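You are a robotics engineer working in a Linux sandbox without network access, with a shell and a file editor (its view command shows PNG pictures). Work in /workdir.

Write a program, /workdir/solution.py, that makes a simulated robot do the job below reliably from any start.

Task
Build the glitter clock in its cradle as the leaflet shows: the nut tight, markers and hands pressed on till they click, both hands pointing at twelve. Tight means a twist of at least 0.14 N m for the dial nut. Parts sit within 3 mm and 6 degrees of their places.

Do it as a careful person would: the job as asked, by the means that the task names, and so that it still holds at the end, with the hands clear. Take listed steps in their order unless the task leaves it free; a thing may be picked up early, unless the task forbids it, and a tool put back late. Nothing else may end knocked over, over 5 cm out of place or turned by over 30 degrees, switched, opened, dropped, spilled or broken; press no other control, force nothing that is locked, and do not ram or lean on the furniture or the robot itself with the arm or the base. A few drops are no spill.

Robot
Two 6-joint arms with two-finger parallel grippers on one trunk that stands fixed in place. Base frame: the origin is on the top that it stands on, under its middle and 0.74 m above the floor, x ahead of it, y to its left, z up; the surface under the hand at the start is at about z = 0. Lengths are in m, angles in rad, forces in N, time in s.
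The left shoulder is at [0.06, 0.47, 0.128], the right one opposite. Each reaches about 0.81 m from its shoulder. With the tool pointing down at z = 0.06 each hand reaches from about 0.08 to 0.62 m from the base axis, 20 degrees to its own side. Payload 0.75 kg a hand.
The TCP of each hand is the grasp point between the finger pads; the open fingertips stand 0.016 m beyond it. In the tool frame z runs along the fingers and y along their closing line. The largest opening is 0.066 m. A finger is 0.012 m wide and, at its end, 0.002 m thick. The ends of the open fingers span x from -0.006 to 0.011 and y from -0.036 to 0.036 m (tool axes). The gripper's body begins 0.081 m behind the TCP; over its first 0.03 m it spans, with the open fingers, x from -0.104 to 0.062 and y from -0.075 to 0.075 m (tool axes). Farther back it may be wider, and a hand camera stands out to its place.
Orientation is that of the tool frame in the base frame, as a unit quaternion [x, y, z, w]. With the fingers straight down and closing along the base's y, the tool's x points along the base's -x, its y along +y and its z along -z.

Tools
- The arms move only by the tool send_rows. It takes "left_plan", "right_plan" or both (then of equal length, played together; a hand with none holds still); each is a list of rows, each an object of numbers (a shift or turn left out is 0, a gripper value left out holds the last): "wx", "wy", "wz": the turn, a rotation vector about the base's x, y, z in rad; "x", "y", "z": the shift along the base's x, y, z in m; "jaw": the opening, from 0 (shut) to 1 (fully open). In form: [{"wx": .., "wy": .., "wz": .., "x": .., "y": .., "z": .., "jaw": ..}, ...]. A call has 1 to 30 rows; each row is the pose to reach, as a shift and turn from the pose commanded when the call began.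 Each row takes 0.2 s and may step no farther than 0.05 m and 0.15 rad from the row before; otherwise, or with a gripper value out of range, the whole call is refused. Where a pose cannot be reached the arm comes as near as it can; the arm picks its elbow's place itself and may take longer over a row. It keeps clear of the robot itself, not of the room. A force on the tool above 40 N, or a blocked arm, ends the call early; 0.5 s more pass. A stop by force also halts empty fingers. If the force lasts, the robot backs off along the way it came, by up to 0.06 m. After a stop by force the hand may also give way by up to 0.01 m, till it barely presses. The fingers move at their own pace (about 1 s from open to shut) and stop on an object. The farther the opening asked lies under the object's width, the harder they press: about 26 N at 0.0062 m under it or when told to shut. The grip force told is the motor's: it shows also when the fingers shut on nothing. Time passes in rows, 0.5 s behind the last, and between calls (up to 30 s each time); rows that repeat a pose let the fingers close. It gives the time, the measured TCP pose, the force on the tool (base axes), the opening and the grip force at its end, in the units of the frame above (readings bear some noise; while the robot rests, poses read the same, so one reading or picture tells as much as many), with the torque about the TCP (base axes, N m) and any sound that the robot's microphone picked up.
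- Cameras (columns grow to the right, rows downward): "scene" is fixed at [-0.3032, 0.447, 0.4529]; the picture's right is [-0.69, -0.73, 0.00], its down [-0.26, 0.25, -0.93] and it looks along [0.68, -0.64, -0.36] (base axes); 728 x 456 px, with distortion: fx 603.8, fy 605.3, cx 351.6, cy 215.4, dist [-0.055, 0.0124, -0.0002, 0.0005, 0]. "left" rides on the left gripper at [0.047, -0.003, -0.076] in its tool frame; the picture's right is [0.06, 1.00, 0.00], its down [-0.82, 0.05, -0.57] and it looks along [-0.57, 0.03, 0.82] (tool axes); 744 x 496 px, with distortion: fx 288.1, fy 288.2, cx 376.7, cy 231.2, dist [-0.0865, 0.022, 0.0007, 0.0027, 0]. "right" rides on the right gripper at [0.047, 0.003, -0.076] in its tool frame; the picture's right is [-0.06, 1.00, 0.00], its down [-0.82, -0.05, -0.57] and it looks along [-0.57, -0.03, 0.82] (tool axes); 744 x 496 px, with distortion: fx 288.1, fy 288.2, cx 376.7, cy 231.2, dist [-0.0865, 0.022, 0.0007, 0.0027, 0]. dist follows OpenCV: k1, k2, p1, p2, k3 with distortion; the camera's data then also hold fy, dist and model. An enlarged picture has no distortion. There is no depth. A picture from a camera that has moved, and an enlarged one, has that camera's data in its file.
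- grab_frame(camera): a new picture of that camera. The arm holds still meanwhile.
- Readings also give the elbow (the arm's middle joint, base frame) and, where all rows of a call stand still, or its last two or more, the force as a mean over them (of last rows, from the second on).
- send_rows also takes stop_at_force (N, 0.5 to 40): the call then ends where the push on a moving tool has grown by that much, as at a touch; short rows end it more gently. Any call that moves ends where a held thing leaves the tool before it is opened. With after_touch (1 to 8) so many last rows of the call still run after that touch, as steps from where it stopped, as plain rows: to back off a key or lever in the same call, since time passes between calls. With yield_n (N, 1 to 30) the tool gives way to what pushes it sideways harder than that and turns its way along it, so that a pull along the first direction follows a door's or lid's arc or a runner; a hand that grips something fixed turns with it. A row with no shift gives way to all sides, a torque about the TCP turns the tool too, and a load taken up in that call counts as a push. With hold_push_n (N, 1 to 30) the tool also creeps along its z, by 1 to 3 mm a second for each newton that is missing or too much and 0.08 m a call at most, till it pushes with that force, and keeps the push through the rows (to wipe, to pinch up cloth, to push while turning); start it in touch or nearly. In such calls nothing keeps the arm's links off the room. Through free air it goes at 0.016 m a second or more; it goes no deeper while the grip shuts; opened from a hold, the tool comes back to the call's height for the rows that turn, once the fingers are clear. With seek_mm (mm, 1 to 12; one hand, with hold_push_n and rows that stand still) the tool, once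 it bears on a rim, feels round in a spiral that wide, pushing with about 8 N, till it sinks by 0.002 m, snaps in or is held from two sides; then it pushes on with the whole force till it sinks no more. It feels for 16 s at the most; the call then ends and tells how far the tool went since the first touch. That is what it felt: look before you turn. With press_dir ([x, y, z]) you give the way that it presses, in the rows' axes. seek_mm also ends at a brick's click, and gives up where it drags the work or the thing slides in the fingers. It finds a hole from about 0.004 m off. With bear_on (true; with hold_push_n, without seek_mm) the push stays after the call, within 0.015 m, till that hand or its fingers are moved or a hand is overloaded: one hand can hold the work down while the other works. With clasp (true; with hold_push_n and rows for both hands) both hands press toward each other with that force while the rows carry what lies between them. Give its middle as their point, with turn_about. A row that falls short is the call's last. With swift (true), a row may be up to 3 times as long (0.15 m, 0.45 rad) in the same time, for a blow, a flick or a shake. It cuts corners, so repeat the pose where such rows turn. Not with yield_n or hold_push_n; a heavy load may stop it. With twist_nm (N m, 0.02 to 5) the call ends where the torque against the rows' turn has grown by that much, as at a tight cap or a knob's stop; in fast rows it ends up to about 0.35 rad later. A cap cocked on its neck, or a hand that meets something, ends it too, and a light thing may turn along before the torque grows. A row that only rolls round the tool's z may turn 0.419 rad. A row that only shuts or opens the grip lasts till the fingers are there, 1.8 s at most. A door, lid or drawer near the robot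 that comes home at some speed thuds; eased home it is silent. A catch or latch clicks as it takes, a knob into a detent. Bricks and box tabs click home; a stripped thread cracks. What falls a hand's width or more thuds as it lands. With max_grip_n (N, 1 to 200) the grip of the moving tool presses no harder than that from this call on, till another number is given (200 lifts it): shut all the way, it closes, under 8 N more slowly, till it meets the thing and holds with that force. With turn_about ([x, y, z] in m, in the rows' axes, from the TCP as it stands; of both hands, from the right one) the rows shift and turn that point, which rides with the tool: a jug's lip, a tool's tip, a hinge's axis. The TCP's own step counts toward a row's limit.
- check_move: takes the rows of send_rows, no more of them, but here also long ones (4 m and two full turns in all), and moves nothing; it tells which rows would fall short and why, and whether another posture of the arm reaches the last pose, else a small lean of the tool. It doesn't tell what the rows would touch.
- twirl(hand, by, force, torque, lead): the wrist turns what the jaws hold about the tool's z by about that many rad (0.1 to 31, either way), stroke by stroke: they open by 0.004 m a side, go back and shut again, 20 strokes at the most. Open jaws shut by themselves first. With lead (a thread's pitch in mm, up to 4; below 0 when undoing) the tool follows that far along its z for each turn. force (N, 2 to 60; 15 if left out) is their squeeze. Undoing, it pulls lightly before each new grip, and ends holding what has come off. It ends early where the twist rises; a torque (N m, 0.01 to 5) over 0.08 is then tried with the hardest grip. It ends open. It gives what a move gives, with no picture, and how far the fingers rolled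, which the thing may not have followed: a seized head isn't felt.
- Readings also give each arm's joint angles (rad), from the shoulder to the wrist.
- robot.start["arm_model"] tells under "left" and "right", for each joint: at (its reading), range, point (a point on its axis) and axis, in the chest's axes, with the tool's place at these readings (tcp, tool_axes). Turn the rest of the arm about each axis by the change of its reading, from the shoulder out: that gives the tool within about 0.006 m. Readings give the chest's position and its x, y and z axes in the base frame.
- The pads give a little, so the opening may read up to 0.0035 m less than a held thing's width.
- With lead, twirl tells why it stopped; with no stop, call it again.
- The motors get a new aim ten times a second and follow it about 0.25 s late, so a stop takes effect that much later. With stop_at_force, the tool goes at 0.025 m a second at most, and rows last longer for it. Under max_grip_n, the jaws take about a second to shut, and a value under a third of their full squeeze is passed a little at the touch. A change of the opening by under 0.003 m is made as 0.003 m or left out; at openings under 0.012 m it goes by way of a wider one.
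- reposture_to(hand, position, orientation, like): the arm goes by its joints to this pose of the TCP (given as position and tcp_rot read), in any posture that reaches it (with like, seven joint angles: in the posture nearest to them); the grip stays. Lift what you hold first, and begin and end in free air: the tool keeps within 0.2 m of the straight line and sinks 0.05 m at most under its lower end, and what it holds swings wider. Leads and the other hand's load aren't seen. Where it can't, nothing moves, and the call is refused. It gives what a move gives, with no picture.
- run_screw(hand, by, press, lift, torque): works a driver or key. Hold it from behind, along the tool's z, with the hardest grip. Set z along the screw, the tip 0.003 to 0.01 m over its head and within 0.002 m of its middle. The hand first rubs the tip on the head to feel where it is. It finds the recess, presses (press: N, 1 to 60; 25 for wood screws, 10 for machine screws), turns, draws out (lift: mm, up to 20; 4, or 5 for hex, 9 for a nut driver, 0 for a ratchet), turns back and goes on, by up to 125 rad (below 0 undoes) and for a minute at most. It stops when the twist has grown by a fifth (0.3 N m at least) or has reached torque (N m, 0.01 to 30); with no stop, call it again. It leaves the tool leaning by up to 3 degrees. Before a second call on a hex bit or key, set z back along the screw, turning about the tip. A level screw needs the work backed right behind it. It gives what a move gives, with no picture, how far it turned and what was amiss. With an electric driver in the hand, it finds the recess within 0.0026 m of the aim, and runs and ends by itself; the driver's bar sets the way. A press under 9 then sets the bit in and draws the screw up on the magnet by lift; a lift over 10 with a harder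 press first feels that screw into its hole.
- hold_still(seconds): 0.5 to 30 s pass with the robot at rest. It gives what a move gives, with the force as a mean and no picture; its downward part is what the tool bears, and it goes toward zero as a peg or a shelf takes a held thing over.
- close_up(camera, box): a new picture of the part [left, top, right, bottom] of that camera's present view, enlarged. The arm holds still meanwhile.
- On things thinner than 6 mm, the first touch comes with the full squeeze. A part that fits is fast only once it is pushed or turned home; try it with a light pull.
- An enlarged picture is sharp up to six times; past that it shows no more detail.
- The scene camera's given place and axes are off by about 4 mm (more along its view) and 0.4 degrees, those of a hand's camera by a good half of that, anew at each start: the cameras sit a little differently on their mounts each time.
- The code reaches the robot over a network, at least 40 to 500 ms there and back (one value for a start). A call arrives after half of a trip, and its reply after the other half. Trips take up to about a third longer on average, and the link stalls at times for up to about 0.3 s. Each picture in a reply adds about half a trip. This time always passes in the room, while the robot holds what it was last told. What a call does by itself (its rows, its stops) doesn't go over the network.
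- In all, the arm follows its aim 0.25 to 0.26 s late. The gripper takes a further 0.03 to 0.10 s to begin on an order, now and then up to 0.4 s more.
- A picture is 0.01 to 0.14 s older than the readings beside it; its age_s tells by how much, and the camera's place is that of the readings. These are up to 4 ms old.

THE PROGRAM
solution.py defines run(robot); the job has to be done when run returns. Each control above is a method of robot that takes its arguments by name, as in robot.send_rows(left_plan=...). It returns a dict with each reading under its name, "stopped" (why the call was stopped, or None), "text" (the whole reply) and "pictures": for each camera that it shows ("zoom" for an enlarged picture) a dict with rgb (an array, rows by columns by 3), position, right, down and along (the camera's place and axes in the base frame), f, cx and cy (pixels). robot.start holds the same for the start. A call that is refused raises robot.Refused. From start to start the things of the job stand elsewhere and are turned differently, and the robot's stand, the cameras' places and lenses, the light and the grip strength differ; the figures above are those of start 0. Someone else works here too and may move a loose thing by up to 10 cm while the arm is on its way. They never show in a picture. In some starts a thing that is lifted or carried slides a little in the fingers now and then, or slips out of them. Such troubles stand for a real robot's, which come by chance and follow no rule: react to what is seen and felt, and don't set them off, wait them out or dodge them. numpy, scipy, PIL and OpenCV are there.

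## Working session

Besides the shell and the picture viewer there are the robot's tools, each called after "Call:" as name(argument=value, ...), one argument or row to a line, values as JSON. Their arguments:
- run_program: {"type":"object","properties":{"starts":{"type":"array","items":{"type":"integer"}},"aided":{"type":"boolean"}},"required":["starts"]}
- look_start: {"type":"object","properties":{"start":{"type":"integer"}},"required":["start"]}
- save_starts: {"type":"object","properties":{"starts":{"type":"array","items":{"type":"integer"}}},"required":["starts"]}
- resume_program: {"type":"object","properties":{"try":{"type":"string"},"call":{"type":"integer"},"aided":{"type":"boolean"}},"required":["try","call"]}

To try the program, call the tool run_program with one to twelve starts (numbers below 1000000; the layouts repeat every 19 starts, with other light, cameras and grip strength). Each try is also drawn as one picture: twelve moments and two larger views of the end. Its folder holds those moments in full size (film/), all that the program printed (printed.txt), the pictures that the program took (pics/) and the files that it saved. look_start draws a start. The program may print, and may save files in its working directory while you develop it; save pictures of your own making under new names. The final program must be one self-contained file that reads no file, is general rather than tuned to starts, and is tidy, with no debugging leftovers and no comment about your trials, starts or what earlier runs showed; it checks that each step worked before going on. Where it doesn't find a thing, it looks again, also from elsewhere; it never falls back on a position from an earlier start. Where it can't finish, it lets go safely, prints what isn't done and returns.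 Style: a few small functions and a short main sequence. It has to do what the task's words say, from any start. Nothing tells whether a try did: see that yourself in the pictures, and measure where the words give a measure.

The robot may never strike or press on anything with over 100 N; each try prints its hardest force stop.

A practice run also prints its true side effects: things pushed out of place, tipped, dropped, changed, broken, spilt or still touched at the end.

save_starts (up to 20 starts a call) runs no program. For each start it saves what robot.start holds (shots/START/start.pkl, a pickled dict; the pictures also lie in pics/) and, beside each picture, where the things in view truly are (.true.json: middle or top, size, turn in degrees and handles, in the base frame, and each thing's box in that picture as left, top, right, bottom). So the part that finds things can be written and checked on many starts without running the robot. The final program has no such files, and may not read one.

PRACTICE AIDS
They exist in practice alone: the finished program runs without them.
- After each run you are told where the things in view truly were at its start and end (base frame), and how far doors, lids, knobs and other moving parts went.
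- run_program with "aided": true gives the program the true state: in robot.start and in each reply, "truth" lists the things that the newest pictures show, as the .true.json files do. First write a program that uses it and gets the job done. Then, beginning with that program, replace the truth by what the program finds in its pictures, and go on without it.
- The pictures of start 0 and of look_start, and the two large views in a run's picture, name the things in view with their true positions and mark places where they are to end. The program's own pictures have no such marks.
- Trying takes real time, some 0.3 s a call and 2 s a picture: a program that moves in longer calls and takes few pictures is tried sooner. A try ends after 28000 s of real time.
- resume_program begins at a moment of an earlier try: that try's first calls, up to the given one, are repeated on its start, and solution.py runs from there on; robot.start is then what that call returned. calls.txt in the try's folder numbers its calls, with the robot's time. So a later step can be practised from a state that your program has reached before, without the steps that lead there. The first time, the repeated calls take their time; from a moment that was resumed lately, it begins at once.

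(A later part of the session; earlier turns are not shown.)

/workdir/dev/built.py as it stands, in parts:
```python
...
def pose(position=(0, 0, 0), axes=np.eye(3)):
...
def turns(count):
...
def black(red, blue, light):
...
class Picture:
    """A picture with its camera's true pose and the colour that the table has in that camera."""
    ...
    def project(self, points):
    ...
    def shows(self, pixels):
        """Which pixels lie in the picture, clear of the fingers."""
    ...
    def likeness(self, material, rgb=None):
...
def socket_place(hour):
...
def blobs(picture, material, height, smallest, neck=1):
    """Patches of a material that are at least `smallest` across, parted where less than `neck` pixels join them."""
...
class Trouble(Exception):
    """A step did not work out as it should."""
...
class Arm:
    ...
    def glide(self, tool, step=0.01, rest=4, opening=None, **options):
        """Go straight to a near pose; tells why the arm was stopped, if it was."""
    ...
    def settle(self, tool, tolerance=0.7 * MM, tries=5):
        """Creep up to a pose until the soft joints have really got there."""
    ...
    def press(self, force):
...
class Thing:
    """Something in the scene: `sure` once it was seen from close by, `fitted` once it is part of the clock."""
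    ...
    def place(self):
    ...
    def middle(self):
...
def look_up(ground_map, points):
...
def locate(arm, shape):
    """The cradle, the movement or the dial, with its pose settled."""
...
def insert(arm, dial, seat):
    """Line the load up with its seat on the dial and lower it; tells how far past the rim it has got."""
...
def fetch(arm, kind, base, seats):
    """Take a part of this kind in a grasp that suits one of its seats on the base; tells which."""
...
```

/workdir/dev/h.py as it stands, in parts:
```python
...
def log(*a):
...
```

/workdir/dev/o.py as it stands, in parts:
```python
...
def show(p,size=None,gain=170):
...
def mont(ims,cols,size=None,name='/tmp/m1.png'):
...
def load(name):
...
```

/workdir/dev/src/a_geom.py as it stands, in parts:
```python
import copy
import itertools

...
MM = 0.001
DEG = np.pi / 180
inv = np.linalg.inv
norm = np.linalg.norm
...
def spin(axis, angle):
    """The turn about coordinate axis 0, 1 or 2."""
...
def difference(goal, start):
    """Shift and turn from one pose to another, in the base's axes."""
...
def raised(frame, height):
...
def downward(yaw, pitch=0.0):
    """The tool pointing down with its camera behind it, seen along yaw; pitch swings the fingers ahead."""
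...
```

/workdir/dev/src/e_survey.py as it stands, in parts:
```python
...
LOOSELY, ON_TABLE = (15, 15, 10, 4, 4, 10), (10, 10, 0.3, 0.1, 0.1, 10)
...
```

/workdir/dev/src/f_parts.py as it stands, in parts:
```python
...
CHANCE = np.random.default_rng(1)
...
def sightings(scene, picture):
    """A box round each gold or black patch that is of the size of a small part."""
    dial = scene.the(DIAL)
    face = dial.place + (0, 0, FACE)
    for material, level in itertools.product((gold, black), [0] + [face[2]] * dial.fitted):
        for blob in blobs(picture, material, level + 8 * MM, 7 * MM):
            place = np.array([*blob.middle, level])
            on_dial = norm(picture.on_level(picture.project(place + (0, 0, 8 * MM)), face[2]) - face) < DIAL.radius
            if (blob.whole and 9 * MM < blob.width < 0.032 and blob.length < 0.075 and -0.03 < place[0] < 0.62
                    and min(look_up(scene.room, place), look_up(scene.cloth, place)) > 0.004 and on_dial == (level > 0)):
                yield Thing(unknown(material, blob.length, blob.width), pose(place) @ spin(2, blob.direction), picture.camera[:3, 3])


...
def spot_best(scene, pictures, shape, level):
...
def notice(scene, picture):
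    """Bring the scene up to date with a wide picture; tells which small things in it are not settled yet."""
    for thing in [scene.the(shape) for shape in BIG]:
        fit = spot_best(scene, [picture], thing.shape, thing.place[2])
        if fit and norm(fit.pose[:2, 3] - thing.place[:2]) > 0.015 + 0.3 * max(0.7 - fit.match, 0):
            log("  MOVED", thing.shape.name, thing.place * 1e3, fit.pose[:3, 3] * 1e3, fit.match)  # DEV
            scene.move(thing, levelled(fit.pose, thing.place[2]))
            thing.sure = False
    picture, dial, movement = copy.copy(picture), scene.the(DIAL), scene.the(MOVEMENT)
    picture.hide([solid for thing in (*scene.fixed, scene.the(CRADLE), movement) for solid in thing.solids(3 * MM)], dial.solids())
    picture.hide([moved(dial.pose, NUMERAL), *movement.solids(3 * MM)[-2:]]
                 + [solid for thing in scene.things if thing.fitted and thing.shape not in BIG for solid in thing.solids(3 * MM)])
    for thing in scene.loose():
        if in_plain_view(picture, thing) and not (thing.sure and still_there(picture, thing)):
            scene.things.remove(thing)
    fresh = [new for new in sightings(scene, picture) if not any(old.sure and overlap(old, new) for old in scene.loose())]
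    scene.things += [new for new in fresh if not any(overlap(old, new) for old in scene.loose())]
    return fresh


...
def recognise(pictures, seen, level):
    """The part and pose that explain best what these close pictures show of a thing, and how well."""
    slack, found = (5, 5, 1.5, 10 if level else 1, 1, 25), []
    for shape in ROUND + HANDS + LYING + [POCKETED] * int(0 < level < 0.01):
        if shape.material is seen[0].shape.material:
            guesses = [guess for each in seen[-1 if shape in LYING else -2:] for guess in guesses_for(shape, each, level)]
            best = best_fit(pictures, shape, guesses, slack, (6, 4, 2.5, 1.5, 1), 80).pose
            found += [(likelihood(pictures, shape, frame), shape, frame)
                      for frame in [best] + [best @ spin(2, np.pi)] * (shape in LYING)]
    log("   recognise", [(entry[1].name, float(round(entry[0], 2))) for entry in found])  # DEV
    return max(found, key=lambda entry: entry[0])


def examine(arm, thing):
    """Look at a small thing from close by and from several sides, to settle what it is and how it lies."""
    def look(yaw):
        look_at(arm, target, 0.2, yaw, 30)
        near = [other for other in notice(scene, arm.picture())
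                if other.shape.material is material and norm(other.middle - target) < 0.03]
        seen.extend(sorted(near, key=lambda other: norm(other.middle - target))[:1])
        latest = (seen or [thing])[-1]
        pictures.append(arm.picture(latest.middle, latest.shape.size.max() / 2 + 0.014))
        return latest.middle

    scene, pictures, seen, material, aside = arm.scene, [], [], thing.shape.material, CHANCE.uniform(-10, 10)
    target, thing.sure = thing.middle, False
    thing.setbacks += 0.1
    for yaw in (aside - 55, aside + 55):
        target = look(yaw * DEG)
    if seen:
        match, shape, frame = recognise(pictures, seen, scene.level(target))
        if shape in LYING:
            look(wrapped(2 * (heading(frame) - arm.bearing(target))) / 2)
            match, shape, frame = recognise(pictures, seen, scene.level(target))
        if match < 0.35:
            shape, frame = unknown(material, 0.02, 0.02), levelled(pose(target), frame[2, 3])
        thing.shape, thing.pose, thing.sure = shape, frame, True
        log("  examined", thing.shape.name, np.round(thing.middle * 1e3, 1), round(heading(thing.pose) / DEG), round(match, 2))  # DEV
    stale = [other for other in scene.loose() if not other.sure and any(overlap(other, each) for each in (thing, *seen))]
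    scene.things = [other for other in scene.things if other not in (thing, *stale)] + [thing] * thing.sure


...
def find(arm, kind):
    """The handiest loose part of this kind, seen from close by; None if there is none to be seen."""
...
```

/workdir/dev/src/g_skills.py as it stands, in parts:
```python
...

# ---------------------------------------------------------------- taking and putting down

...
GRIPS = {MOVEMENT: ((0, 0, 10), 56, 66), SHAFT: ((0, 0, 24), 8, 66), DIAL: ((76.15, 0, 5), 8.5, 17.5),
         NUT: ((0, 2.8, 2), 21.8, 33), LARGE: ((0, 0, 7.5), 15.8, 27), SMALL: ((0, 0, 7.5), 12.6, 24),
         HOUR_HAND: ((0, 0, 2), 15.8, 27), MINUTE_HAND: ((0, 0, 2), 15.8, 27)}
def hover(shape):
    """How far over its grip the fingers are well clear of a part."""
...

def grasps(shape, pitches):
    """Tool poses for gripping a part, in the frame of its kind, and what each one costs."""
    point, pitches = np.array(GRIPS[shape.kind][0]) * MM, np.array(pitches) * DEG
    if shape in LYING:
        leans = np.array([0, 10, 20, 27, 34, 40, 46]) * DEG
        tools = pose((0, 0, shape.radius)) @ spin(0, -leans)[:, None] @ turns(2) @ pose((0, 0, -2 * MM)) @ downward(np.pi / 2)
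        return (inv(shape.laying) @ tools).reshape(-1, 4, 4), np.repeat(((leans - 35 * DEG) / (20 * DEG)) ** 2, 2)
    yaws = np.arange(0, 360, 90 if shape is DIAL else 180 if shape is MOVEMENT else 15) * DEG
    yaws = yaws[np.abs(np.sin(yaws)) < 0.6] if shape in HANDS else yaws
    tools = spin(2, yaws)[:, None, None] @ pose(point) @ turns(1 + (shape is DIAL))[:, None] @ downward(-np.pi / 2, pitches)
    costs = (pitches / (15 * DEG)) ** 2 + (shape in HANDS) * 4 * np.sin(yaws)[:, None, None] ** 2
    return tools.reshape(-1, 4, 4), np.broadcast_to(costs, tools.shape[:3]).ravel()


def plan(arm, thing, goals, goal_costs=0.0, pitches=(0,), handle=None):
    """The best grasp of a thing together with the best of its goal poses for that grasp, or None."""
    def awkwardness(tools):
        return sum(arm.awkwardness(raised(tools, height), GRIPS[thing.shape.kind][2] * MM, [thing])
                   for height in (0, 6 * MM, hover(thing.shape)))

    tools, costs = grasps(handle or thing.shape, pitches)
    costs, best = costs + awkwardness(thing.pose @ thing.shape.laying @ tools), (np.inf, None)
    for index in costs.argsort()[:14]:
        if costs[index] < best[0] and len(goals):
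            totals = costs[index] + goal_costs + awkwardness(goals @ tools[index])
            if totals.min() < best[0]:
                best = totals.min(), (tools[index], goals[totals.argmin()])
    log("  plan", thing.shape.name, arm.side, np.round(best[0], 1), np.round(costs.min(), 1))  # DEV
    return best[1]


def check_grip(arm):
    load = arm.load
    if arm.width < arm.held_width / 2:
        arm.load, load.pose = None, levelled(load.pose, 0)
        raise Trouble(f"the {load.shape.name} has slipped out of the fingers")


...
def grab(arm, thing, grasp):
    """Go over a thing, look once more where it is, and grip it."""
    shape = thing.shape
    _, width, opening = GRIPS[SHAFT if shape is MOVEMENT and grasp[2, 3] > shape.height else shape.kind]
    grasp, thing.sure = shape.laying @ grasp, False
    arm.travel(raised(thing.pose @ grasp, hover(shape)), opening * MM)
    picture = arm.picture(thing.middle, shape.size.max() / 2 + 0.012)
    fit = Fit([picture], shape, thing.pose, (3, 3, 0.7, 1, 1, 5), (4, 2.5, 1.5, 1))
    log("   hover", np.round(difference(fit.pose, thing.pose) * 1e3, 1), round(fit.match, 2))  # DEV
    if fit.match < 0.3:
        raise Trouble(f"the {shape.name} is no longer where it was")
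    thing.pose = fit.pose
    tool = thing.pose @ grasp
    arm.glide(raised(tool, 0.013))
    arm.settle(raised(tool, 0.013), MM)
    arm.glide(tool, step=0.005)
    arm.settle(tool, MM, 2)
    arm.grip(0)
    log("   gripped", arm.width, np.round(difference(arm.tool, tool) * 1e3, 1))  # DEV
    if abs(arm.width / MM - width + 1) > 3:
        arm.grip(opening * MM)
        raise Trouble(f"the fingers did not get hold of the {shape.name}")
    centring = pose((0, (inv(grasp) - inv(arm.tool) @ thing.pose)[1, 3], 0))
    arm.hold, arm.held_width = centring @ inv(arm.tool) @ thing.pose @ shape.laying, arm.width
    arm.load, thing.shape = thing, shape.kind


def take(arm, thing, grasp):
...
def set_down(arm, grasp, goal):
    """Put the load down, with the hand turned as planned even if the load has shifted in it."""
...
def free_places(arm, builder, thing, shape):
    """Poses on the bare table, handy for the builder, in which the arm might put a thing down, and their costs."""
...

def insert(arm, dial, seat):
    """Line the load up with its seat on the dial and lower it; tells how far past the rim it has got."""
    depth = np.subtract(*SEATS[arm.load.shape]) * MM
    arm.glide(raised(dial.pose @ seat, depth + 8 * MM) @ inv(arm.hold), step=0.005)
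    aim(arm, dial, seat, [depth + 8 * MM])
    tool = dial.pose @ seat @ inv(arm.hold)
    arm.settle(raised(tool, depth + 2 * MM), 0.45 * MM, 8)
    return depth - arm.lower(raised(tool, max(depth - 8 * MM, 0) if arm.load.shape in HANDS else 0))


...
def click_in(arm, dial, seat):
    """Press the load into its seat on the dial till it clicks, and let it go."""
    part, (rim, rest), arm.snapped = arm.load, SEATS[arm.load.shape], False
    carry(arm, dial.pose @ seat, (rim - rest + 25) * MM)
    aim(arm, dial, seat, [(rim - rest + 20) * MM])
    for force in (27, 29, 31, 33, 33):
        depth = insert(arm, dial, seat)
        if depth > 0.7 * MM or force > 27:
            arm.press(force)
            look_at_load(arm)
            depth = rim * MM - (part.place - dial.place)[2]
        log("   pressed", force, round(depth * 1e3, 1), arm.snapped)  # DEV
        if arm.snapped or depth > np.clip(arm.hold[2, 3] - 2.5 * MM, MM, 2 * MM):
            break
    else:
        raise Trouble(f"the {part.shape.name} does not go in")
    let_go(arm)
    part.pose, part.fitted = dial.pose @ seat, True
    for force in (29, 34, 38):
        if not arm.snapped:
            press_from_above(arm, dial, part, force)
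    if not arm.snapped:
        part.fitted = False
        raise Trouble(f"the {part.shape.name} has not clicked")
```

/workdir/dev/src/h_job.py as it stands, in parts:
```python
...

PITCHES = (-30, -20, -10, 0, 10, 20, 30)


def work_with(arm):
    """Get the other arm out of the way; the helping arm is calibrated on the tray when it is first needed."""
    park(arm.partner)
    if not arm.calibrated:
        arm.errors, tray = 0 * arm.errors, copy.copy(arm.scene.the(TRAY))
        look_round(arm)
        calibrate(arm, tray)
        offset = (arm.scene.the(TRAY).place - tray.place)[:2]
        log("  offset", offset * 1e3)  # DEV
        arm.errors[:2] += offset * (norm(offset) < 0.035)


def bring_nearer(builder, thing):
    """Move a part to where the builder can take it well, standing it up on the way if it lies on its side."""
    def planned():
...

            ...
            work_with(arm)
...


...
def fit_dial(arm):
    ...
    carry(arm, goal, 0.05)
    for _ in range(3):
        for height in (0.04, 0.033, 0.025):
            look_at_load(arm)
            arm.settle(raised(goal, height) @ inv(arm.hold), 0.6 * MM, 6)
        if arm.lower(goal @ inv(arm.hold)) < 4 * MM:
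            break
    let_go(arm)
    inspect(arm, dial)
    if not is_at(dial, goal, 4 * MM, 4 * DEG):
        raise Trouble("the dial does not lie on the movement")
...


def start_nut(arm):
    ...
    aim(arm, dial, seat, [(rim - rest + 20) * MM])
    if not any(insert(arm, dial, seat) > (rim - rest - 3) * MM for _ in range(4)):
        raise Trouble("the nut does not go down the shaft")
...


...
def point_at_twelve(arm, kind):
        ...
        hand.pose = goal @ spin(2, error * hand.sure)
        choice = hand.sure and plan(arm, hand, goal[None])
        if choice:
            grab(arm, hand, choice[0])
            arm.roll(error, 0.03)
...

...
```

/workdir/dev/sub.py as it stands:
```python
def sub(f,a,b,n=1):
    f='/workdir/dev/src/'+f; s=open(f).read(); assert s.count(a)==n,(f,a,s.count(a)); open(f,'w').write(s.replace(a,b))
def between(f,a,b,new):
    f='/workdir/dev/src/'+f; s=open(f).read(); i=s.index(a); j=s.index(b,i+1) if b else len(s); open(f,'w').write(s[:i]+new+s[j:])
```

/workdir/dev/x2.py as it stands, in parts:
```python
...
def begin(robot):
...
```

```bash
cd /workdir/dev; cat > /tmp/p4.py <<'EOF'
import sys; sys.path.insert(0,'/workdir/dev')
from o import *
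import collections
np.set_printoptions(precision=2,suppress=True,linewidth=200,formatter=None)
D=pickle.load(open('/workdir/dev/wide.pkl','rb'))
def strict(lo): return lambda r,b,l: black(r,b,l+lo)
V={'base':(black,1),'n5':(black,5),'n7':(black,7),'s.4':(strict(.4),1),'s.4n3':(strict(.4),3),'s.4n5':(strict(.4),5),'s.7n3':(strict(.7),3),'s.7n5':(strict(.7),5)}
res=collections.defaultdict(list)
for name,k,data,cam,tint,clear,truth in D:
    p=Picture(data,cam,tint); p.clear=np.unpackbits(clear).reshape(p.rgb.shape[:2])>0
    T=np.array([t['centre'] for t in truth if t['name'][0]=='s' and t['centre'][2]<.03]).reshape(-1,3)
    big=[np.array(t['centre'][:2]) for t in truth if t['name'][-4:] in('dial','ment','adle')]
    for v,(m,n) in V.items():
        B=[b for b in blobs(p,m,.008,.007,n) if b.whole and .009<b.width<.032 and b.length<.075 and -.03<b.middle[0]<.55 and b.middle[1]<.17 and all(norm(b.middle-c)>.11 for c in big)]
        res[name,v].append((k,p.camera,T,np.array([[*b.middle,b.width,b.length] for b in B]).reshape(-1,4),[p.shows(p.project(t+np.array([(.015,0,0),(-.015,0,0),(0,.015,0),(0,-.015,0)]))).all() and norm(t[:2]-cam[:2,3])<1.3*cam[2,3] and all(norm(t[:2]-c)>.125 for c in big) for t in T]))
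out=collections.defaultdict(list); extra=collections.Counter()
for name in dict.fromkeys(d[0] for d in D):
    pairs=[(t[:2],B[norm(B[:,:2]-t[:2],axis=1).argmin(),:2]) for k,c,T,B,s in res[name,'s.4n3'] if len(B) for t in T if norm(B[:,:2]-t[:2],axis=1).min()<.028]
    a,b=np.array(pairs).transpose(1,0,2); M=cv2.estimateAffinePartial2D(a*1e3,b*1e3,ransacReprojThreshold=4)[0]
    for v in V:
        for k,c,T,B,s in res[name,v]:
            P=(T[:,:2]*1e3@M[:,:2].T+M[:,2]).reshape(-1,2); d=norm(P[:,None]-B[:,:2]*1e3,axis=2); extra[v]+=(d.min(0,initial=99)>15).sum()
            for i in np.flatnonzero(s): out[v].append(d[i].min(initial=99))
for v in V: e=np.array(out[v]); print(v,len(e),'missed',(e>15).sum(),'>6',((e>6)&(e<=15)).sum(),'>4',((e>4)&(e<=6)).sum(),'median',np.median(e).round(2),'extra',extra[v])
EOF
python3 /tmp/p4.py
```

```text
base 536 missed 25 >6 38 >4 50 median 2.02 extra 200
n5 536 missed 16 >6 35 >4 53 median 1.95 extra 203
n7 536 missed 20 >6 30 >4 51 median 1.98 extra 212
s.4 536 missed 26 >6 36 >4 44 median 1.76 extra 209
s.4n3 536 missed 29 >6 34 >4 46 median 1.79 extra 196
s.4n5 536 missed 26 >6 32 >4 42 median 1.77 extra 193
s.7n3 536 missed 52 >6 30 >4 50 median 1.82 extra 187
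s.7n5 536 missed 78 >6 31 >4 48 median 2.02 extra 175
```

```bash
cd /workdir/dev; cat >> /tmp/p4.py <<'EOF'
ims=[]; byk={(d[0],d[1]):d for d in D}
for name in dict.fromkeys(d[0] for d in D):
    pairs=[(t[:2],B[norm(B[:,:2]-t[:2],axis=1).argmin(),:2]) for k,c,T,B,s in res[name,'s.4n3'] if len(B) for t in T if norm(B[:,:2]-t[:2],axis=1).min()<.028]
    a,b=np.array(pairs).transpose(1,0,2); M=cv2.estimateAffinePartial2D(a*1e3,b*1e3,ransacReprojThreshold=4)[0]
    for k,c,T,B,s in res[name,'n5']:
        P=(T[:,:2]*1e3@M[:,:2].T+M[:,2]).reshape(-1,2); d=norm(P[:,None]-B[:,:2]*1e3,axis=2)
        for i in np.flatnonzero(s):
            if d[i].min(initial=99)>9:
                _,_,data,cam,tint,clear,_=byk[name,k]; p=Picture(data,cam,tint); p.data=data; c=p.project(np.r_[P[i]/1e3,.008]); im=show(p); m=p.likeness(black)>.5
                cut=lambda a: cv2.resize(cv2.getRectSubPix(a,(64,64),tuple(map(float,c))),None,fx=2,fy=2,interpolation=0)
                t=np.hstack([cut(im),cut(np.dstack([m.astype(np.uint8)*255]*3))]); cv2.putText(t,f'{name[-2:]} {k} {d[i].min(initial=99):.0f}',(2,12),0,.45,(0,0,255),1); ims.append(t)
mont(ims[:36],6)
EOF
python3 /tmp/p4.py | head -2
```

```text
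base 536 missed 25 >6 38 >4 50 median 2.02 extra 200
n5 536 missed 16 >6 35 >4 53 median 1.95 extra 203
```

View /tmp/m1.png

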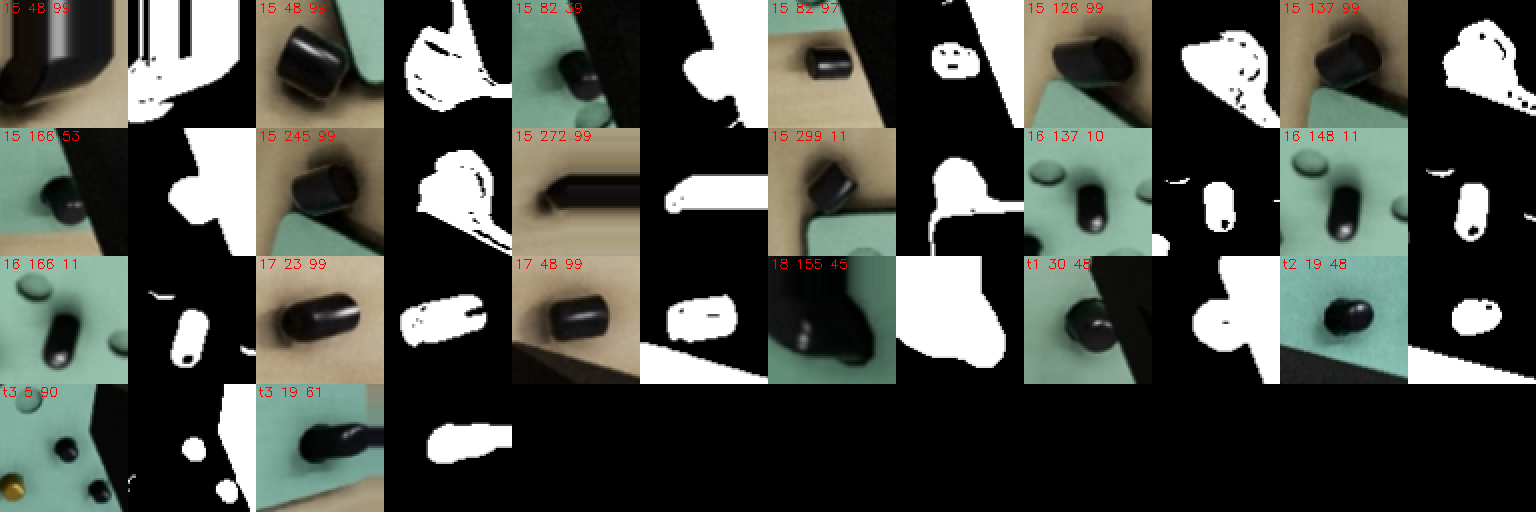

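```bash
cd /workdir/dev; rm wide.pkl; f(){ awk "/$2/,/$3/" /workdir/runs/$1/log.txt | cut -c1-170 | awk '/^  pic/{printf "p%s ",$2; next}{print}' | grep -v "view\|adjust\|recognise" | head -${4:-20}; }; f 049_start17 "STEP the marker at 9 0" "STEP the marker at 1 0" 14; f 049_start18 "STEP the marker at 12 0" "STEP the marker at 3 0" 12; cat > f.sh <<'EOF'
#!/bin/bash
# f.sh RUN from to [lines]: a stretch of a log
awk "/$2/,/$3/" /workdir/runs/$1/log.txt | cut -c1-170 | awk '/^  pic/{printf "p%s ",$2; next}{print}' | grep -v "view \|adjust" | head -${4:-30}
EOF
chmod +x f.sh; grep -h "hover" /workdir/runs/049*/log.txt | awk '{print $NF}' | sort -n | head -12 | tr '\n' ' '; echo; grep -h "   hold" /workdir/runs/049*/log.txt | awk '{print $(NF-1)}' | sort -n | head -30 | tr '\n' ' '; echo;  grep -h "   sight" /workdir/runs/049*/log.txt | awk '{print $(NF-1)}' | sort -n | head -20 | tr '\n' ' '; echo; grep -h "examined" /workdir/runs/049*/log.txt | awk '{print $NF}' | sort -n | head -20 | tr '\n' ' '
```

```text
STEP the marker at 9 0 t 700.0 call 381
  examined large marker [323.7  70.6  12.9] -160 0.71
  plan large marker right 3.9 1.3
p107    hover [ -0.3  -0.3   0.1  -1.5  -0.2   2.1] 0.71
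   gripped 0.0 [  2.0   1.3   9.0  17.1  -9.6  -2.7]
TROUBLE the marker at 9 the fingers did not get hold of the large marker
p108 p109 p110 p111 p112 p113 p114 p115   MOVED tray [323.1   2.9   0.0] [328.5  26.1   0.2] 0.6736559561121257
STEP the marker at 9 1 t 758.7 call 416
p116   MOVED tray [328.5  26.1   0.0] [326.9   9.3   0.7] 0.98126594820129
  examined large marker [331.4  77.4  13.2] -160 0.72
  plan large marker right 3.8 1.2
p120    hover [ -0.1   0.2  -0.2   0.7  -2.3   3.4] 0.65
   gripped 0.0147 [ -0.2  -0.0   2.2  -1.7  -0.9   2.5]
p121    hold [ -0.4   0.2   0.4  -5.3 -20.4   3.5] 0.78 0.0147
STEP the marker at 12 0 t 554.0 call 253
  examined large marker [155.8 -67.2   7.3] -138 0.7
  plan large marker right 1.9 0.1
p80    hover [  0.0  -0.0   0.0   0.0   0.0   0.0] 0.0
TROUBLE the marker at 12 the large marker is no longer where it was
p81 p82 p83 p84 p85 p86 p87 p88 STEP the marker at 12 1 t 602.2 call 278
  examined large marker [101.1 -76.0   7.2] -129 0.7
  plan large marker right 2.0 0.1
p93    hover [ -0.1  -0.2  -0.2  -0.2  -2.5  -1.3] 0.68
   gripped 0.0143 [  0.5   0.6  -0.1   0.1  -3.1   3.0]
p94    hold [ -0.4   0.0  -0.2  -0.6   5.2  -0.8] 0.97 0.0143
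p95    hold [  0.1   0.0   0.1  -0.4  -1.4   1.2] 0.85 0.0143
0.0 0.49 0.5 0.51 0.53 0.54 0.55 0.55 0.55 0.56 0.58 0.59 
0.15 0.27 0.28 0.3 0.3 0.31 0.31 0.34 0.36 0.37 0.38 0.39 0.39 0.39 0.39 0.39 0.4 0.4 0.4 0.41 0.41 0.41 0.42 0.43 0.43 0.43 0.43 0.43 0.44 0.44 
0.42 0.5 0.52 0.53 0.54 0.55 0.55 0.55 0.55 0.55 0.55 0.55 0.56 0.56 0.56 0.56 0.56 0.56 0.56 0.57 
0.29 0.3 0.36 0.39 0.51 0.53 0.54 0.55 0.55 0.6 0.6 0.62 0.64 0.64 0.65 0.66 0.66 0.66 0.67 0.68 
```

```bash
cd /workdir/dev; grep -n "pic 107 " /workdir/runs/049_start17/log.txt; sed -n 386,402p /workdir/runs/049_start17/calls.txt | cut -c1-260; python3 o.py 049_start17 3 520 106 107 120 115 116 119
```

```text
280:  pic 107 call 389 t 712.5
386 709.3 s grab_frame
387 709.5 s close_up
388 712.5 s send_rows
389 712.6 s close_up
390 714.7 s send_rows
391 716.6 s send_rows
392 718.4 s send_rows
393 720.2 s send_rows
394 722.5 s send_rows
395 724.5 s send_rows
396 726.3 s send_rows
397 728.8 s send_rows
398 731.2 s send_rows
399 734.2 s send_rows
400 739.3 s send_rows
401 740.9 s send_rows
402 741.0 s grab_frame
```

View /tmp/m1.png

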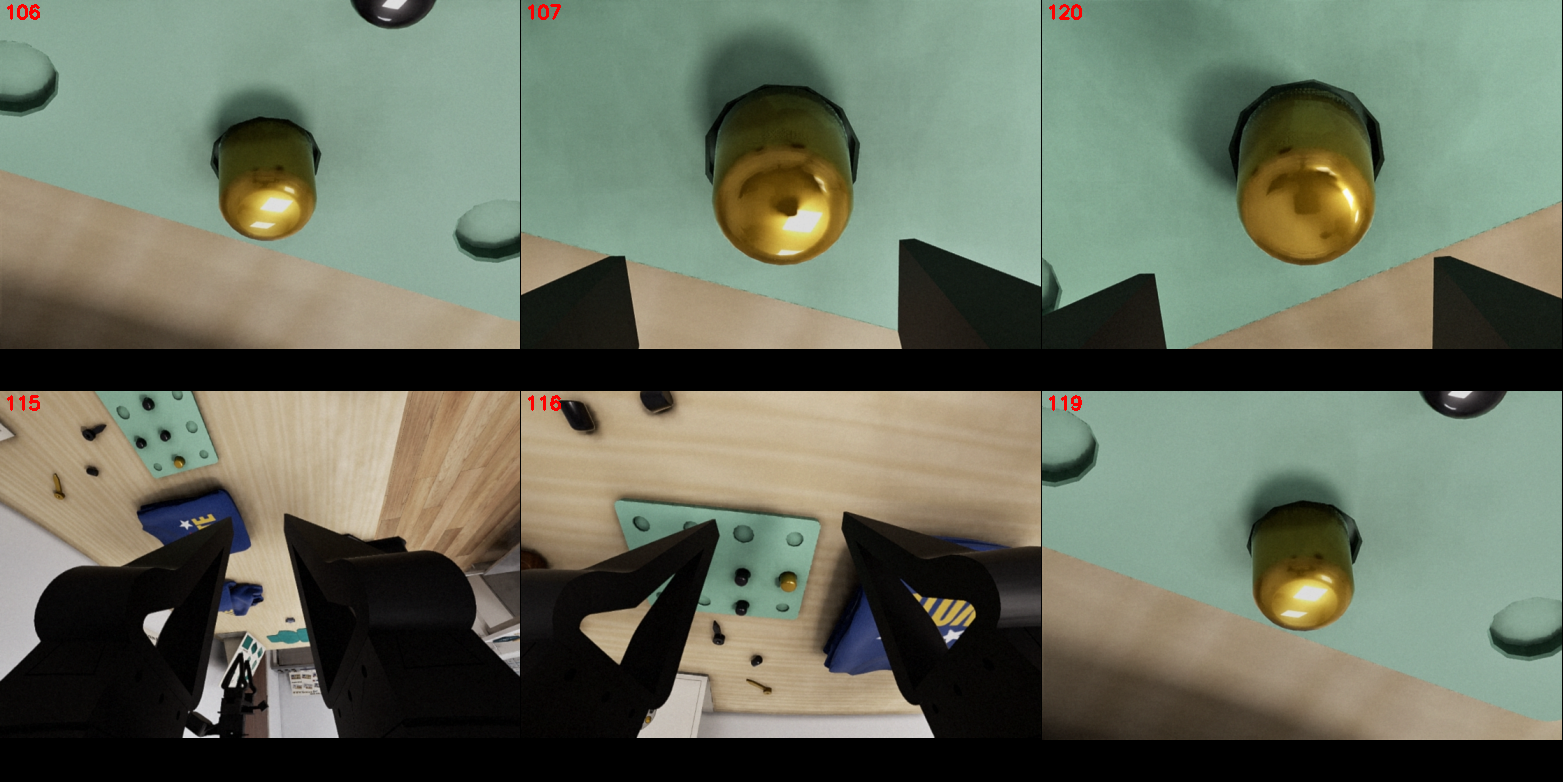

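```bash
cd /workdir/dev; grep "CHECKPOINT s07" /workdir/runs/049_start17/log.txt; cat > /workdir/solution.py <<'EOF'
import sys; sys.path.insert(0,'/workdir/dev')
from x2 import *
cv2.setNumThreads(1); LIMIT[:]=60,400
def run(robot):
    robot,st,R,L=begin(robot)
    play=R.play
    def p(postures,rest,*a,**k):
        j0=R.joints; out=play(postures,rest,*a,**k); log('      play n',len(postures),'want',(postures[-1]-j0)*1e3,'miss',(R.joints-postures[-1])*1e3,'aim-j',(R.aimed-R.joints)*1e3,'el',round(R.joints[2],2),R.force); return out
    R.play=p
    dial=locate(R,DIAL)
    try: fetch(R,LARGE,dial,pose(MM*np.r_[socket_place(9),5])@turns(24))
    except Trouble as e: log(e)
EOF
```

```text
CHECKPOINT s07 call 381 t 700.0
```

Call:
resume_program(
  try="049_start17",
  call=381,
  aided=true,
)

```text
start 17: the program ran to its end; ended at 729 s after 15 calls; force stops 0; side effects: ck marker3 is still touched; picture: runs/050_start17/film.png
truly, at the start (base frame, m): clock cradle middle [0.363, -0.255, 0.021], turned 81.0 degrees; clock movement middle [0.197, -0.252, 0.024], turned 146.0 degrees; glitter clock dial middle [0.386, -0.477, 0.05], turned -117.0 degrees; dial nut middle [0.475, -0.161, 0.005], turned -117.0 degrees; small hour marker middle [0.173, -0.012, 0.007], turned -72.0 degrees; small hour marker middle [0.308, 0.034, 0.012], turned -90.0 degrees; large hour marker middle [0.308, 0.079, 0.012], turned -90.0 degrees; small hour marker middle [0.353, 0.034, 0.012], turned -90.0 degrees; small hour marker middle [0.186, -0.068, 0.007], turned 7.0 degrees; large hour marker middle [0.229, -0.151, 0.008], turned -138.0 degrees; small hour marker middle [0.15, -0.091, 0.007], turned -77.0 degrees; small hour marker middle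 [0.308, -0.011, 0.012], turned -90.0 degrees; large hour marker middle [0.465, -0.113, 0.008], turned -33.0 degrees; small hour marker middle [0.485, 0.053, 0.007], turned -37.0 degrees; small hour marker middle [0.364, -0.148, 0.007], turned -111.0 degrees; large hour marker middle [0.263, 0.034, 0.012], turned -90.0 degrees
truly, at the end (base frame, m): clock cradle middle [0.362, -0.258, 0.021], turned 78.0 degrees; clock movement middle [0.357, -0.257, 0.053], turned 77.0 degrees; glitter clock dial middle [0.362, -0.258, 0.047], turned 77.0 degrees; dial nut middle [0.362, -0.258, 0.056], turned 147.0 degrees; small hour marker middle [0.173, -0.012, 0.007], turned -72.0 degrees; small hour marker middle [0.308, 0.034, 0.012], turned -90.0 degrees; large hour marker middle [0.308, 0.078, 0.034], turned -90.0 degrees; small hour marker middle [0.353, 0.034, 0.012], turned -90.0 degrees; small hour marker middle [0.186, -0.068, 0.007], turned 7.0 degrees; large hour marker middle [0.298, -0.243, 0.055], turned -57.0 degrees; small hour marker middle [0.15, -0.091, 0.007], turned -77.0 degrees; small hour marker middle [0.308, -0.011, 0.012], turned -90.0 degrees; large hour marker middle [0.377, -0.194, 0.055], turned -37.0 degrees; small hour marker middle [0.485, 0.053, 0.007], turned -37.0 degrees; small hour marker middle [0.364, -0.148, 0.007], turned -111.0 degrees; large hour marker middle [0.426, -0.273, 0.055], turned 100.0 degrees
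```

```bash
cd /workdir/dev; grep -v "^  pic" /workdir/runs/050_start17/log.txt | cut -c1-220 | tail -22
```

```text
RESTORED /workdir/dev/cp/049_start17_s07.npy 0.0007999999999999258
      play n 13 want [776.4 536.1 -815.1  21.4 278.7 -144.5] miss [ -3.9  -4.0  15.6   0.4 -10.6   0.7] aim-j [  4.1 -20.8 -16.0   0.1   8.8   1.3] el -0.74 [ -1.5  -4.3  -0.9]
      play n 16 want [-245.4  33.6 -72.1 -30.2  36.7 -2167.5] miss [  2.3   5.9  -7.3   4.8   7.4  -2.2] aim-j [  1.8 -26.7  -8.7  -4.6   1.4   3.5] el -0.82 [ -0.7  -0.8  -0.8]
   recognise [('nut', 0.22), ('large marker', 0.7), ('minute hand', 0.17), ('lying large marker', 0.44), ('lying large marker', 0.41)]
  examined large marker [323.5  70.7  13.0] 102 0.7
  plan large marker right 4.0 1.4
      play n 16 want [185.3 104.5 -113.8 -153.2 -113.7 2071.3] miss [ -0.7   0.7   1.9  -0.7  -1.1  -1.2] aim-j [  2.5 -27.5 -10.6  -3.9   2.5   4.7] el -0.93 [  5.0  11.2   0.9]
   hover [ -0.3  -0.0   0.0  -0.3   1.5  -0.2] 0.74
      play n 2 want [  0.6   3.2  42.0   0.9 -45.2   9.0] miss [  4.9  -2.2  -2.3  -1.3  -0.5   9.0] aim-j [ -2.4 -25.3  -8.3  -2.6   3.0  -4.3] el -0.89 [  2.1   7.8   0.5]
   settle [  2.1  -2.0  -2.1  -5.8   2.7   3.8]
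      play n 1 want [ -4.9   2.2   2.3   1.3   0.5  -9.0] miss [  0.4   1.3   7.4   1.0  -4.7  -4.8] aim-j [ -2.9 -26.6 -15.7  -3.6   7.6   0.5] el -0.89 [  3.4   9.2   0.7]
   settle [  0.8   0.6   3.1   4.3  -2.3  -5.8]
      play n 1 want [ -0.4  -1.3  -7.4  -1.0   4.7   4.8] miss [ -0.0  -2.9  -0.5  -1.8   4.1   1.9] aim-j [ -2.8 -23.7 -15.2  -1.8   3.6  -1.4] el -0.89 [  4.7  11.0   1.1]
   settle [ -0.2   0.6  -1.9   0.9   1.4   2.5]
      play n 3 want [ -0.0   9.2  31.7   0.7 -41.1   4.3] miss [  0.1  -7.8  11.8  -0.7  -5.2   2.6] aim-j [ -2.9 -15.8 -27.0  -1.2   8.8  -4.0] el -0.85 [ -0.9  -3.2   0.1]
   settle [  0.3   0.7  -1.1  -1.4   0.9   1.5]
      play n 1 want [  0.0   0.0   0.0   0.0   0.0   0.0] miss [ -0.4   0.2  -8.0   2.9   2.5   0.6] aim-j [ -2.5 -16.1 -19.0  -4.1   6.3  -4.6] el -0.86 [ -1.0  -3.2  -0.7]
   gripped 0.0147 [ -0.1   0.6   3.3   7.5  -0.3  -3.2]
      play n 6 want [  0.1  -8.5 -83.7   2.3  91.0 -15.0] miss [  0.4   6.8  15.1  -2.9 -13.5   0.0] aim-j [ -3.0 -22.9 -34.1  -1.2  19.8  -4.7] el -0.93 [  3.3   7.8  -0.4]
   hold [ -0.9  -0.1   0.3   2.3 -22.6  -2.6] 0.75 0.0147
```

```bash
cd /workdir/dev; cat > /tmp/e1.py <<'EOF'
import sys; sys.path.insert(0,'/workdir/dev')
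from sub import *
sub('a_geom.py','import copy\n','import collections\nimport copy\n')
between('g_skills.py','def grasps','def check_grip','''def grasps(shape, pitches):
    """Tool poses for gripping a part, in the frame of its kind, and what each one costs."""
    point, pitches = np.array(GRIPS[shape.kind][0]) * MM, np.array(pitches) * DEG
    if shape in LYING:
        leans = np.array([-40, -27, -14, 0, 10, 20, 27, 34, 40, 46]) * DEG
        tools = pose((0, 0, shape.radius)) @ spin(0, -leans)[:, None] @ turns(2) @ pose((0, 0, -2 * MM)) @ downward(np.pi / 2)
        costs = np.minimum(((leans - 35 * DEG) / (20 * DEG)) ** 2, 3)
        return (inv(shape.laying) @ tools).reshape(-1, 4, 4), np.repeat(costs, 2)
    yaws = np.arange(0, 360, 90 if shape is DIAL else 180 if shape is MOVEMENT else 15) * DEG
    yaws = yaws[np.abs(np.sin(yaws)) < 0.6] if shape in HANDS else yaws
    pitched = downward(-np.pi / 2, pitches) @ pose(np.outer(pitches, (-7 * MM, 0, 0)))
    tools = spin(2, yaws)[:, None, None] @ pose(point) @ turns(1 + (shape is DIAL))[:, None] @ pitched
    costs = (pitches / (15 * DEG)) ** 2 + (shape in HANDS) * 4 * np.sin(yaws)[:, None, None] ** 2
    return tools.reshape(-1, 4, 4), np.broadcast_to(costs, tools.shape[:3]).ravel()


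Plan = collections.namedtuple("Plan", "cost grasp goal")


def plan(arm, thing, goals, goal_costs=0.0, pitches=(0,), handle=None):
    """The best grasp of a thing together with the best of its goal poses for that grasp, or None."""
    def awkwardness(tools):
        return sum(arm.awkwardness(raised(tools, height), GRIPS[thing.shape.kind][2] * MM, [thing])
                   for height in (0, 6 * MM, hover(thing.shape)))

    tools, costs = grasps(handle or thing.shape, pitches)
    costs, best = costs + awkwardness(thing.pose @ thing.shape.laying @ tools), Plan(np.inf, None, None)
    for index in costs.argsort()[:14]:
        if costs[index] < best.cost and len(goals):
            totals = costs[index] + goal_costs + awkwardness(goals @ tools[index])
            if totals.min() < best.cost:
                best = Plan(totals.min(), tools[index], goals[totals.argmin()])
    log("  plan", thing.shape.name, arm.side, np.round(best.cost, 1), np.round(costs.min(), 1))  # DEV
    return best if np.isfinite(best.cost) else None


''')
sub('g_skills.py','''    arm.glide(raised(tool, 0.013))
    arm.settle(raised(tool, 0.013), MM)
    arm.glide(tool, step=0.005)
    arm.settle(tool, MM, 2)
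''','''    for _ in range(3):
        arm.glide(raised(tool, 0.013))
        arm.settle(raised(tool, 0.013), MM)
        arm.glide(tool, step=0.005)
        log("   down", np.round(difference(arm.tool, tool) * 1e3, 1))  # DEV
        if (arm.tool - tool)[2, 3] < 5 * MM:
            arm.settle(tool, MM, 2)
            break
''')
between('h_job.py','PITCHES = ','def work_with','''PITCHES = range(-40, 41, 10)


''')
between('h_job.py','def bring_nearer','# ------------','''def best_move(arm, builder, thing):
    """The best plan for putting a part where the builder can take it well; if need be, it stays on its side."""
    plans = []
    for shape in [thing.shape.kind] + [thing.shape] * (thing.shape in LYING):
        goals, costs = free_places(arm, builder, thing, shape)
        costs = costs + 6 * (shape in LYING) + 3 * (arm is not builder)
        plans.append(plan(arm, thing, goals, costs, PITCHES, SHAFT if shape is MOVEMENT else None))
    return min(filter(None, plans), key=lambda move: move.cost, default=None)


def bring_nearer(builder, thing):
    """Move a part with the arm that can do so more easily."""
    arm, move, other = builder, best_move(builder, builder, thing), best_move(builder.partner, builder, thing)
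    if other and not (move and move.cost < other.cost):
        arm = builder.partner
        work_with(arm)
        (measure if thing.shape in BIG else examine)(arm, thing)
        move, thing.sure = thing.sure and thing.shape.kind in GRIPS and best_move(arm, builder, thing), False
    if move:
        take(arm, thing, move.grasp)
        return set_down(arm, move.grasp, move.goal)
    thing.setbacks += 1
    if thing.setbacks > 2:
        raise Trouble(f"the {thing.shape.name} cannot be gripped")


def fetch(arm, kind, base, seats):
    """Take a part of this kind in a grasp that suits one of its seats on the base; tells which."""
    for _ in range(8):
        work_with(arm)
        thing = locate(arm, kind) if kind in BIG else find(arm, kind)
        if thing is None:
            raise Trouble(f"no {kind.name} is to be seen")
        move = thing.shape not in LYING and plan(arm, thing, base.pose @ seats, pitches=(-10, 0, 10))
        if move:
            take(arm, thing, move.grasp)
            return inv(base.pose) @ move.goal
        bring_nearer(arm, thing)
    raise Trouble(f"the {kind.name} cannot be brought within reach")


''')
sub('h_job.py','''        choice = hand.sure and plan(arm, hand, goal[None])
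        if choice:
            grab(arm, hand, choice[0])''','''        move = hand.sure and plan(arm, hand, goal[None])
        if move:
            grab(arm, hand, move.grasp)''')
# insertion
sub('g_skills.py','''def insert(arm, dial, seat):''','''def insert(arm, dial, seat, tries):''')
sub('g_skills.py','''    tool = dial.pose @ seat @ inv(arm.hold)
    arm.settle(raised(tool, depth + 2 * MM), 0.45 * MM, 8)''','''    aside = (tries > 1) * 0.7 * MM * np.array([np.cos(2.4 * tries), np.sin(2.4 * tries), 0])
    tool = pose(aside) @ dial.pose @ seat @ inv(arm.hold)
    arm.settle(raised(tool, depth + 2 * MM), 0.45 * MM, 8)''')
sub('g_skills.py','''    """Line the load up with its seat on the dial and lower it; tells how far past the rim it has got."""''','''    """Line the load up with its seat, a little aside after failed tries, and lower it; tells how far past the rim."""''')
sub('g_skills.py','''    for force in (27, 29, 31, 33, 33):
        depth = insert(arm, dial, seat)
        if depth > 0.7 * MM or force > 27:
            arm.press(force)''','''    for tries in range(10):
        depth = insert(arm, dial, seat, tries)
        if depth > 0.7 * MM or tries:
            arm.press(min(27 + 2 * tries, 33))''')
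sub('g_skills.py','''log("   pressed", force, round''','''log("   pressed", tries, round''')
sub('g_skills.py','''        if arm.snapped or depth > np.clip(arm.hold[2, 3] - 2.5 * MM, MM, 2 * MM):''','''        if arm.snapped or depth > (4.5 * MM if part.shape in HANDS else np.clip(arm.hold[2, 3] - 2.5 * MM, MM, 2 * MM)):''')
sub('h_job.py','''any(insert(arm, dial, seat) > (rim - rest - 3) * MM for _ in range(4))''','''any(insert(arm, dial, seat, tries) > (rim - rest - 3) * MM for tries in range(6))''')
# seeing
sub('f_parts.py','blobs(picture, material, level + 8 * MM, 7 * MM):','blobs(picture, material, level + 8 * MM, 7 * MM, 5 if material is black else 1):')
sub('f_parts.py','for each in seen[-1 if shape in LYING else -2:] for guess','for each in seen[-3:] for guess')
sub('f_parts.py','''    scene, pictures, seen, material, aside = arm.scene, [], [], thing.shape.material, CHANCE.uniform(-10, 10)
''','''    scene, pictures, material, aside = arm.scene, [], thing.shape.material, CHANCE.uniform(-10, 10)
    seen = [copy.copy(thing)] * (thing.shape.name == "unknown" and thing.seen_from is not None)
''')
between('f_parts.py','''    for thing in [scene.the(shape) for shape in BIG]:''','''            log("  MOVED"''','''    dial, movement = scene.the(DIAL), scene.the(MOVEMENT)
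    for thing in map(scene.the, (TRAY, DIAL) if dial.fitted else BIG):
        fit = spot_best(scene, [picture], thing.shape, thing.place[2])
        if (fit and norm(fit.pose[:2, 3] - thing.place[:2]) > 0.015 + 0.3 * max(0.7 - fit.match, 0)
                and fit.support > 40 + Fit([picture], thing.shape, thing.pose, LOOSELY, (5, 3), 240).support):
''')
sub('f_parts.py','''    picture, dial, movement = copy.copy(picture), scene.the(DIAL), scene.the(MOVEMENT)
''','''    picture = copy.copy(picture)
''')
sub('f_parts.py','''fit.pose[:3, 3] * 1e3, fit.match)  # DEV''','''fit.pose[:3, 3] * 1e3, fit.match, fit.support)  # DEV''')
EOF
python3 /tmp/e1.py; sed -n '/^def examine/,/^def measure/p' src/f_parts.py
```

```text
def examine(arm, thing):
    """Look at a small thing from close by and from several sides, to settle what it is and how it lies."""
    def look(yaw):
        look_at(arm, target, 0.2, yaw, 30)
        near = [other for other in notice(scene, arm.picture())
                if other.shape.material is material and norm(other.middle - target) < 0.03]
        seen.extend(sorted(near, key=lambda other: norm(other.middle - target))[:1])
        latest = (seen or [thing])[-1]
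        pictures.append(arm.picture(latest.middle, latest.shape.size.max() / 2 + 0.014))
        return latest.middle

    scene, pictures, material, aside = arm.scene, [], thing.shape.material, CHANCE.uniform(-10, 10)
    seen = [copy.copy(thing)] * (thing.shape.name == "unknown" and thing.seen_from is not None)
    target, thing.sure = thing.middle, False
    thing.setbacks += 0.1
    for yaw in (aside - 55, aside + 55):
        target = look(yaw * DEG)
    if seen:
        match, shape, frame = recognise(pictures, seen, scene.level(target))
        if shape in LYING:
            look(wrapped(2 * (heading(frame) - arm.bearing(target))) / 2)
            match, shape, frame = recognise(pictures, seen, scene.level(target))
        if match < 0.35:
            shape, frame = unknown(material, 0.02, 0.02), levelled(pose(target), frame[2, 3])
        thing.shape, thing.pose, thing.sure = shape, frame, True
        log("  examined", thing.shape.name, np.round(thing.middle * 1e3, 1), round(heading(thing.pose) / DEG), round(match, 2))  # DEV
    stale = [other for other in scene.loose() if not other.sure and any(overlap(other, each) for each in (thing, *seen))]
    scene.things = [other for other in scene.things if other not in (thing, *stale)] + [thing] * thing.sure


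def measure(arm, thing):
```

```bash
cd /workdir/dev; cat > /tmp/p5.py <<'EOF'
import sys; sys.path.insert(0,'/workdir/dev')
from o import *
import time
np.set_printoptions(precision=3,suppress=True,linewidth=200,formatter=None)
st=load('049_start18_s16'); R,L=st['R'],st['L']; sc=R.scene; sc.things=[x for x in sc.things if x.fitted or x.shape in BIG]
builtins.log=lambda *a:None
for shape in (HOUR_HAND,MINUTE_HAND,LYING[1],SMALL,NUT):
  for p in ((.4768,.0173),(.5,.04),(.52,0),(.5,-.1),(.07,-.08),(.08,.1),(.1,-.3)):
    row=[]; t0=time.time()
    for h in range(0,360,45) if shape not in ROUND else [0]:
        t=Thing(shape,pose((*p,0))@spin(2,h*DEG)@pose(-shape.middle*(1,1,0))); sc.things.append(t)
        a,b=best_move(R,R,t),best_move(L,R,t); sc.things.pop()
        row.append('/'.join('--' if not m else '%2.0f'%m.cost for m in (a,b)))
    print(shape.name[:11].ljust(11),p,' '.join(row),round(time.time()-t0,1),'room',look_up(sc.room,np.array(p)).round(3))
EOF
python3 /tmp/p5.py
```

```text
hour hand   (0.4768, 0.0173) 10/14 15/13 11/13 10/15 10/11 --/11 10/11 10/14 23.1 room 0.065
hour hand   (0.5, 0.04) 13/16 --/16 13/14 12/15 13/17 --/13 12/12 12/14 16.6 room 0.04
hour hand   (0.52, 0) --/-- --/-- --/-- --/-- --/-- --/15 12/15 12/-- 11.2 room 0.02
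hour hand   (0.5, -0.1) 11/--  8/--  9/-- 10/-- 12/19  6/18  7/19  8/-- 18.6 room 0.045
hour hand   (0.07, -0.08)  6/ 8  6/ 9  5/ 8 10/13 10/13 10/13  9/12  9/15 17.3 room 0.475
hour hand   (0.08, 0.1)  6/10  9/12  6/ 9  6/10  6/ 9  7/10  6/ 9  7/10 20.4 room 0.461
hour hand   (0.1, -0.3)  8/--  9/--  9/--  6/--  6/--  6/-- 11/--  9/-- 14.7 room 0.35
minute hand (0.4768, 0.0173) 10/13 15/13 12/14 12/15 12/11 14/11 10/11  8/14 19.4 room 0.065
minute hand (0.5, 0.04) 12/16 --/16 16/15 15/15 13/15 --/12 12/12 10/14 12.5 room 0.04
minute hand (0.52, 0) --/-- --/-- --/-- --/-- --/-- --/13 10/14 10/-- 6.7 room 0.02
minute hand (0.5, -0.1) 11/--  9/-- 11/-- 12/-- 11/19  6/18  7/19  7/-- 14.7 room 0.045
minute hand (0.07, -0.08)  5/ 9  6/ 8  5/ 8  8/12 13/-- 12/15 10/13  8/11 16.3 room 0.475
minute hand (0.08, 0.1)  8/11  9/12  6/ 9  7/10  8/ 9  8/10  7/10  9/12 21.1 room 0.461
minute hand (0.1, -0.3) 10/--  9/--  9/--  6/--  6/--  6/-- 11/--  9/-- 17.6 room 0.35
lying small (0.4768, 0.0173) 11/10 --/ 8  4/ 7  5/--  4/14 --/14 11/14 11/-- 27.2 room 0.065
lying small (0.5, 0.04) --/-- --/ 8  4/ 7  4/-- --/-- --/15 12/15 11/-- 18.5 room 0.04
lying small (0.52, 0) --/-- --/ 8  4/ 7  5/-- --/-- --/15 12/16 12/-- 17.8 room 0.02
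lying small (0.5, -0.1) --/--  4/ 7  4/--  5/-- --/-- 10/16 11/-- 11/-- 23.8 room 0.045
lying small (0.07, -0.08) 10/16 10/-- 10/13  5/--  8/16  4/13  4/ 7 17/-- 27.2 room 0.475
lying small (0.08, 0.1) 10/12 16/ 8 10/13 10/13  9/13  5/ 7  4/ 7 10/ 8 28.6 room 0.461
lying small (0.1, -0.3)  5/--  4/-- 13/-- 11/-- 10/-- 11/--  5/--  5/-- 26.4 room 0.35
small marke (0.4768, 0.0173)  3/ 5 2.3 room 0.065
small marke (0.5, 0.04)  6/ 6 2.2 room 0.04
small marke (0.52, 0)  6/ 9 2.1 room 0.02
small marke (0.5, -0.1)  1/12 1.4 room 0.045
small marke (0.07, -0.08)  1/ 4 1.6 room 0.475
small marke (0.08, 0.1)  1/ 4 3.2 room 0.461
small marke (0.1, -0.3)  2/-- 1.7 room 0.35
nut         (0.4768, 0.0173) 10/11 3.3 room 0.065
nut         (0.5, 0.04) 12/13 3.2 room 0.04
nut         (0.52, 0) 12/16 2.1 room 0.02
nut         (0.5, -0.1)  8/18 2.6 room 0.045
nut         (0.07, -0.08)  7/10 3.4 room 0.475
nut         (0.08, 0.1)  6/ 9 3.3 room 0.461
nut         (0.1, -0.3)  7/-- 2.6 room 0.35
```

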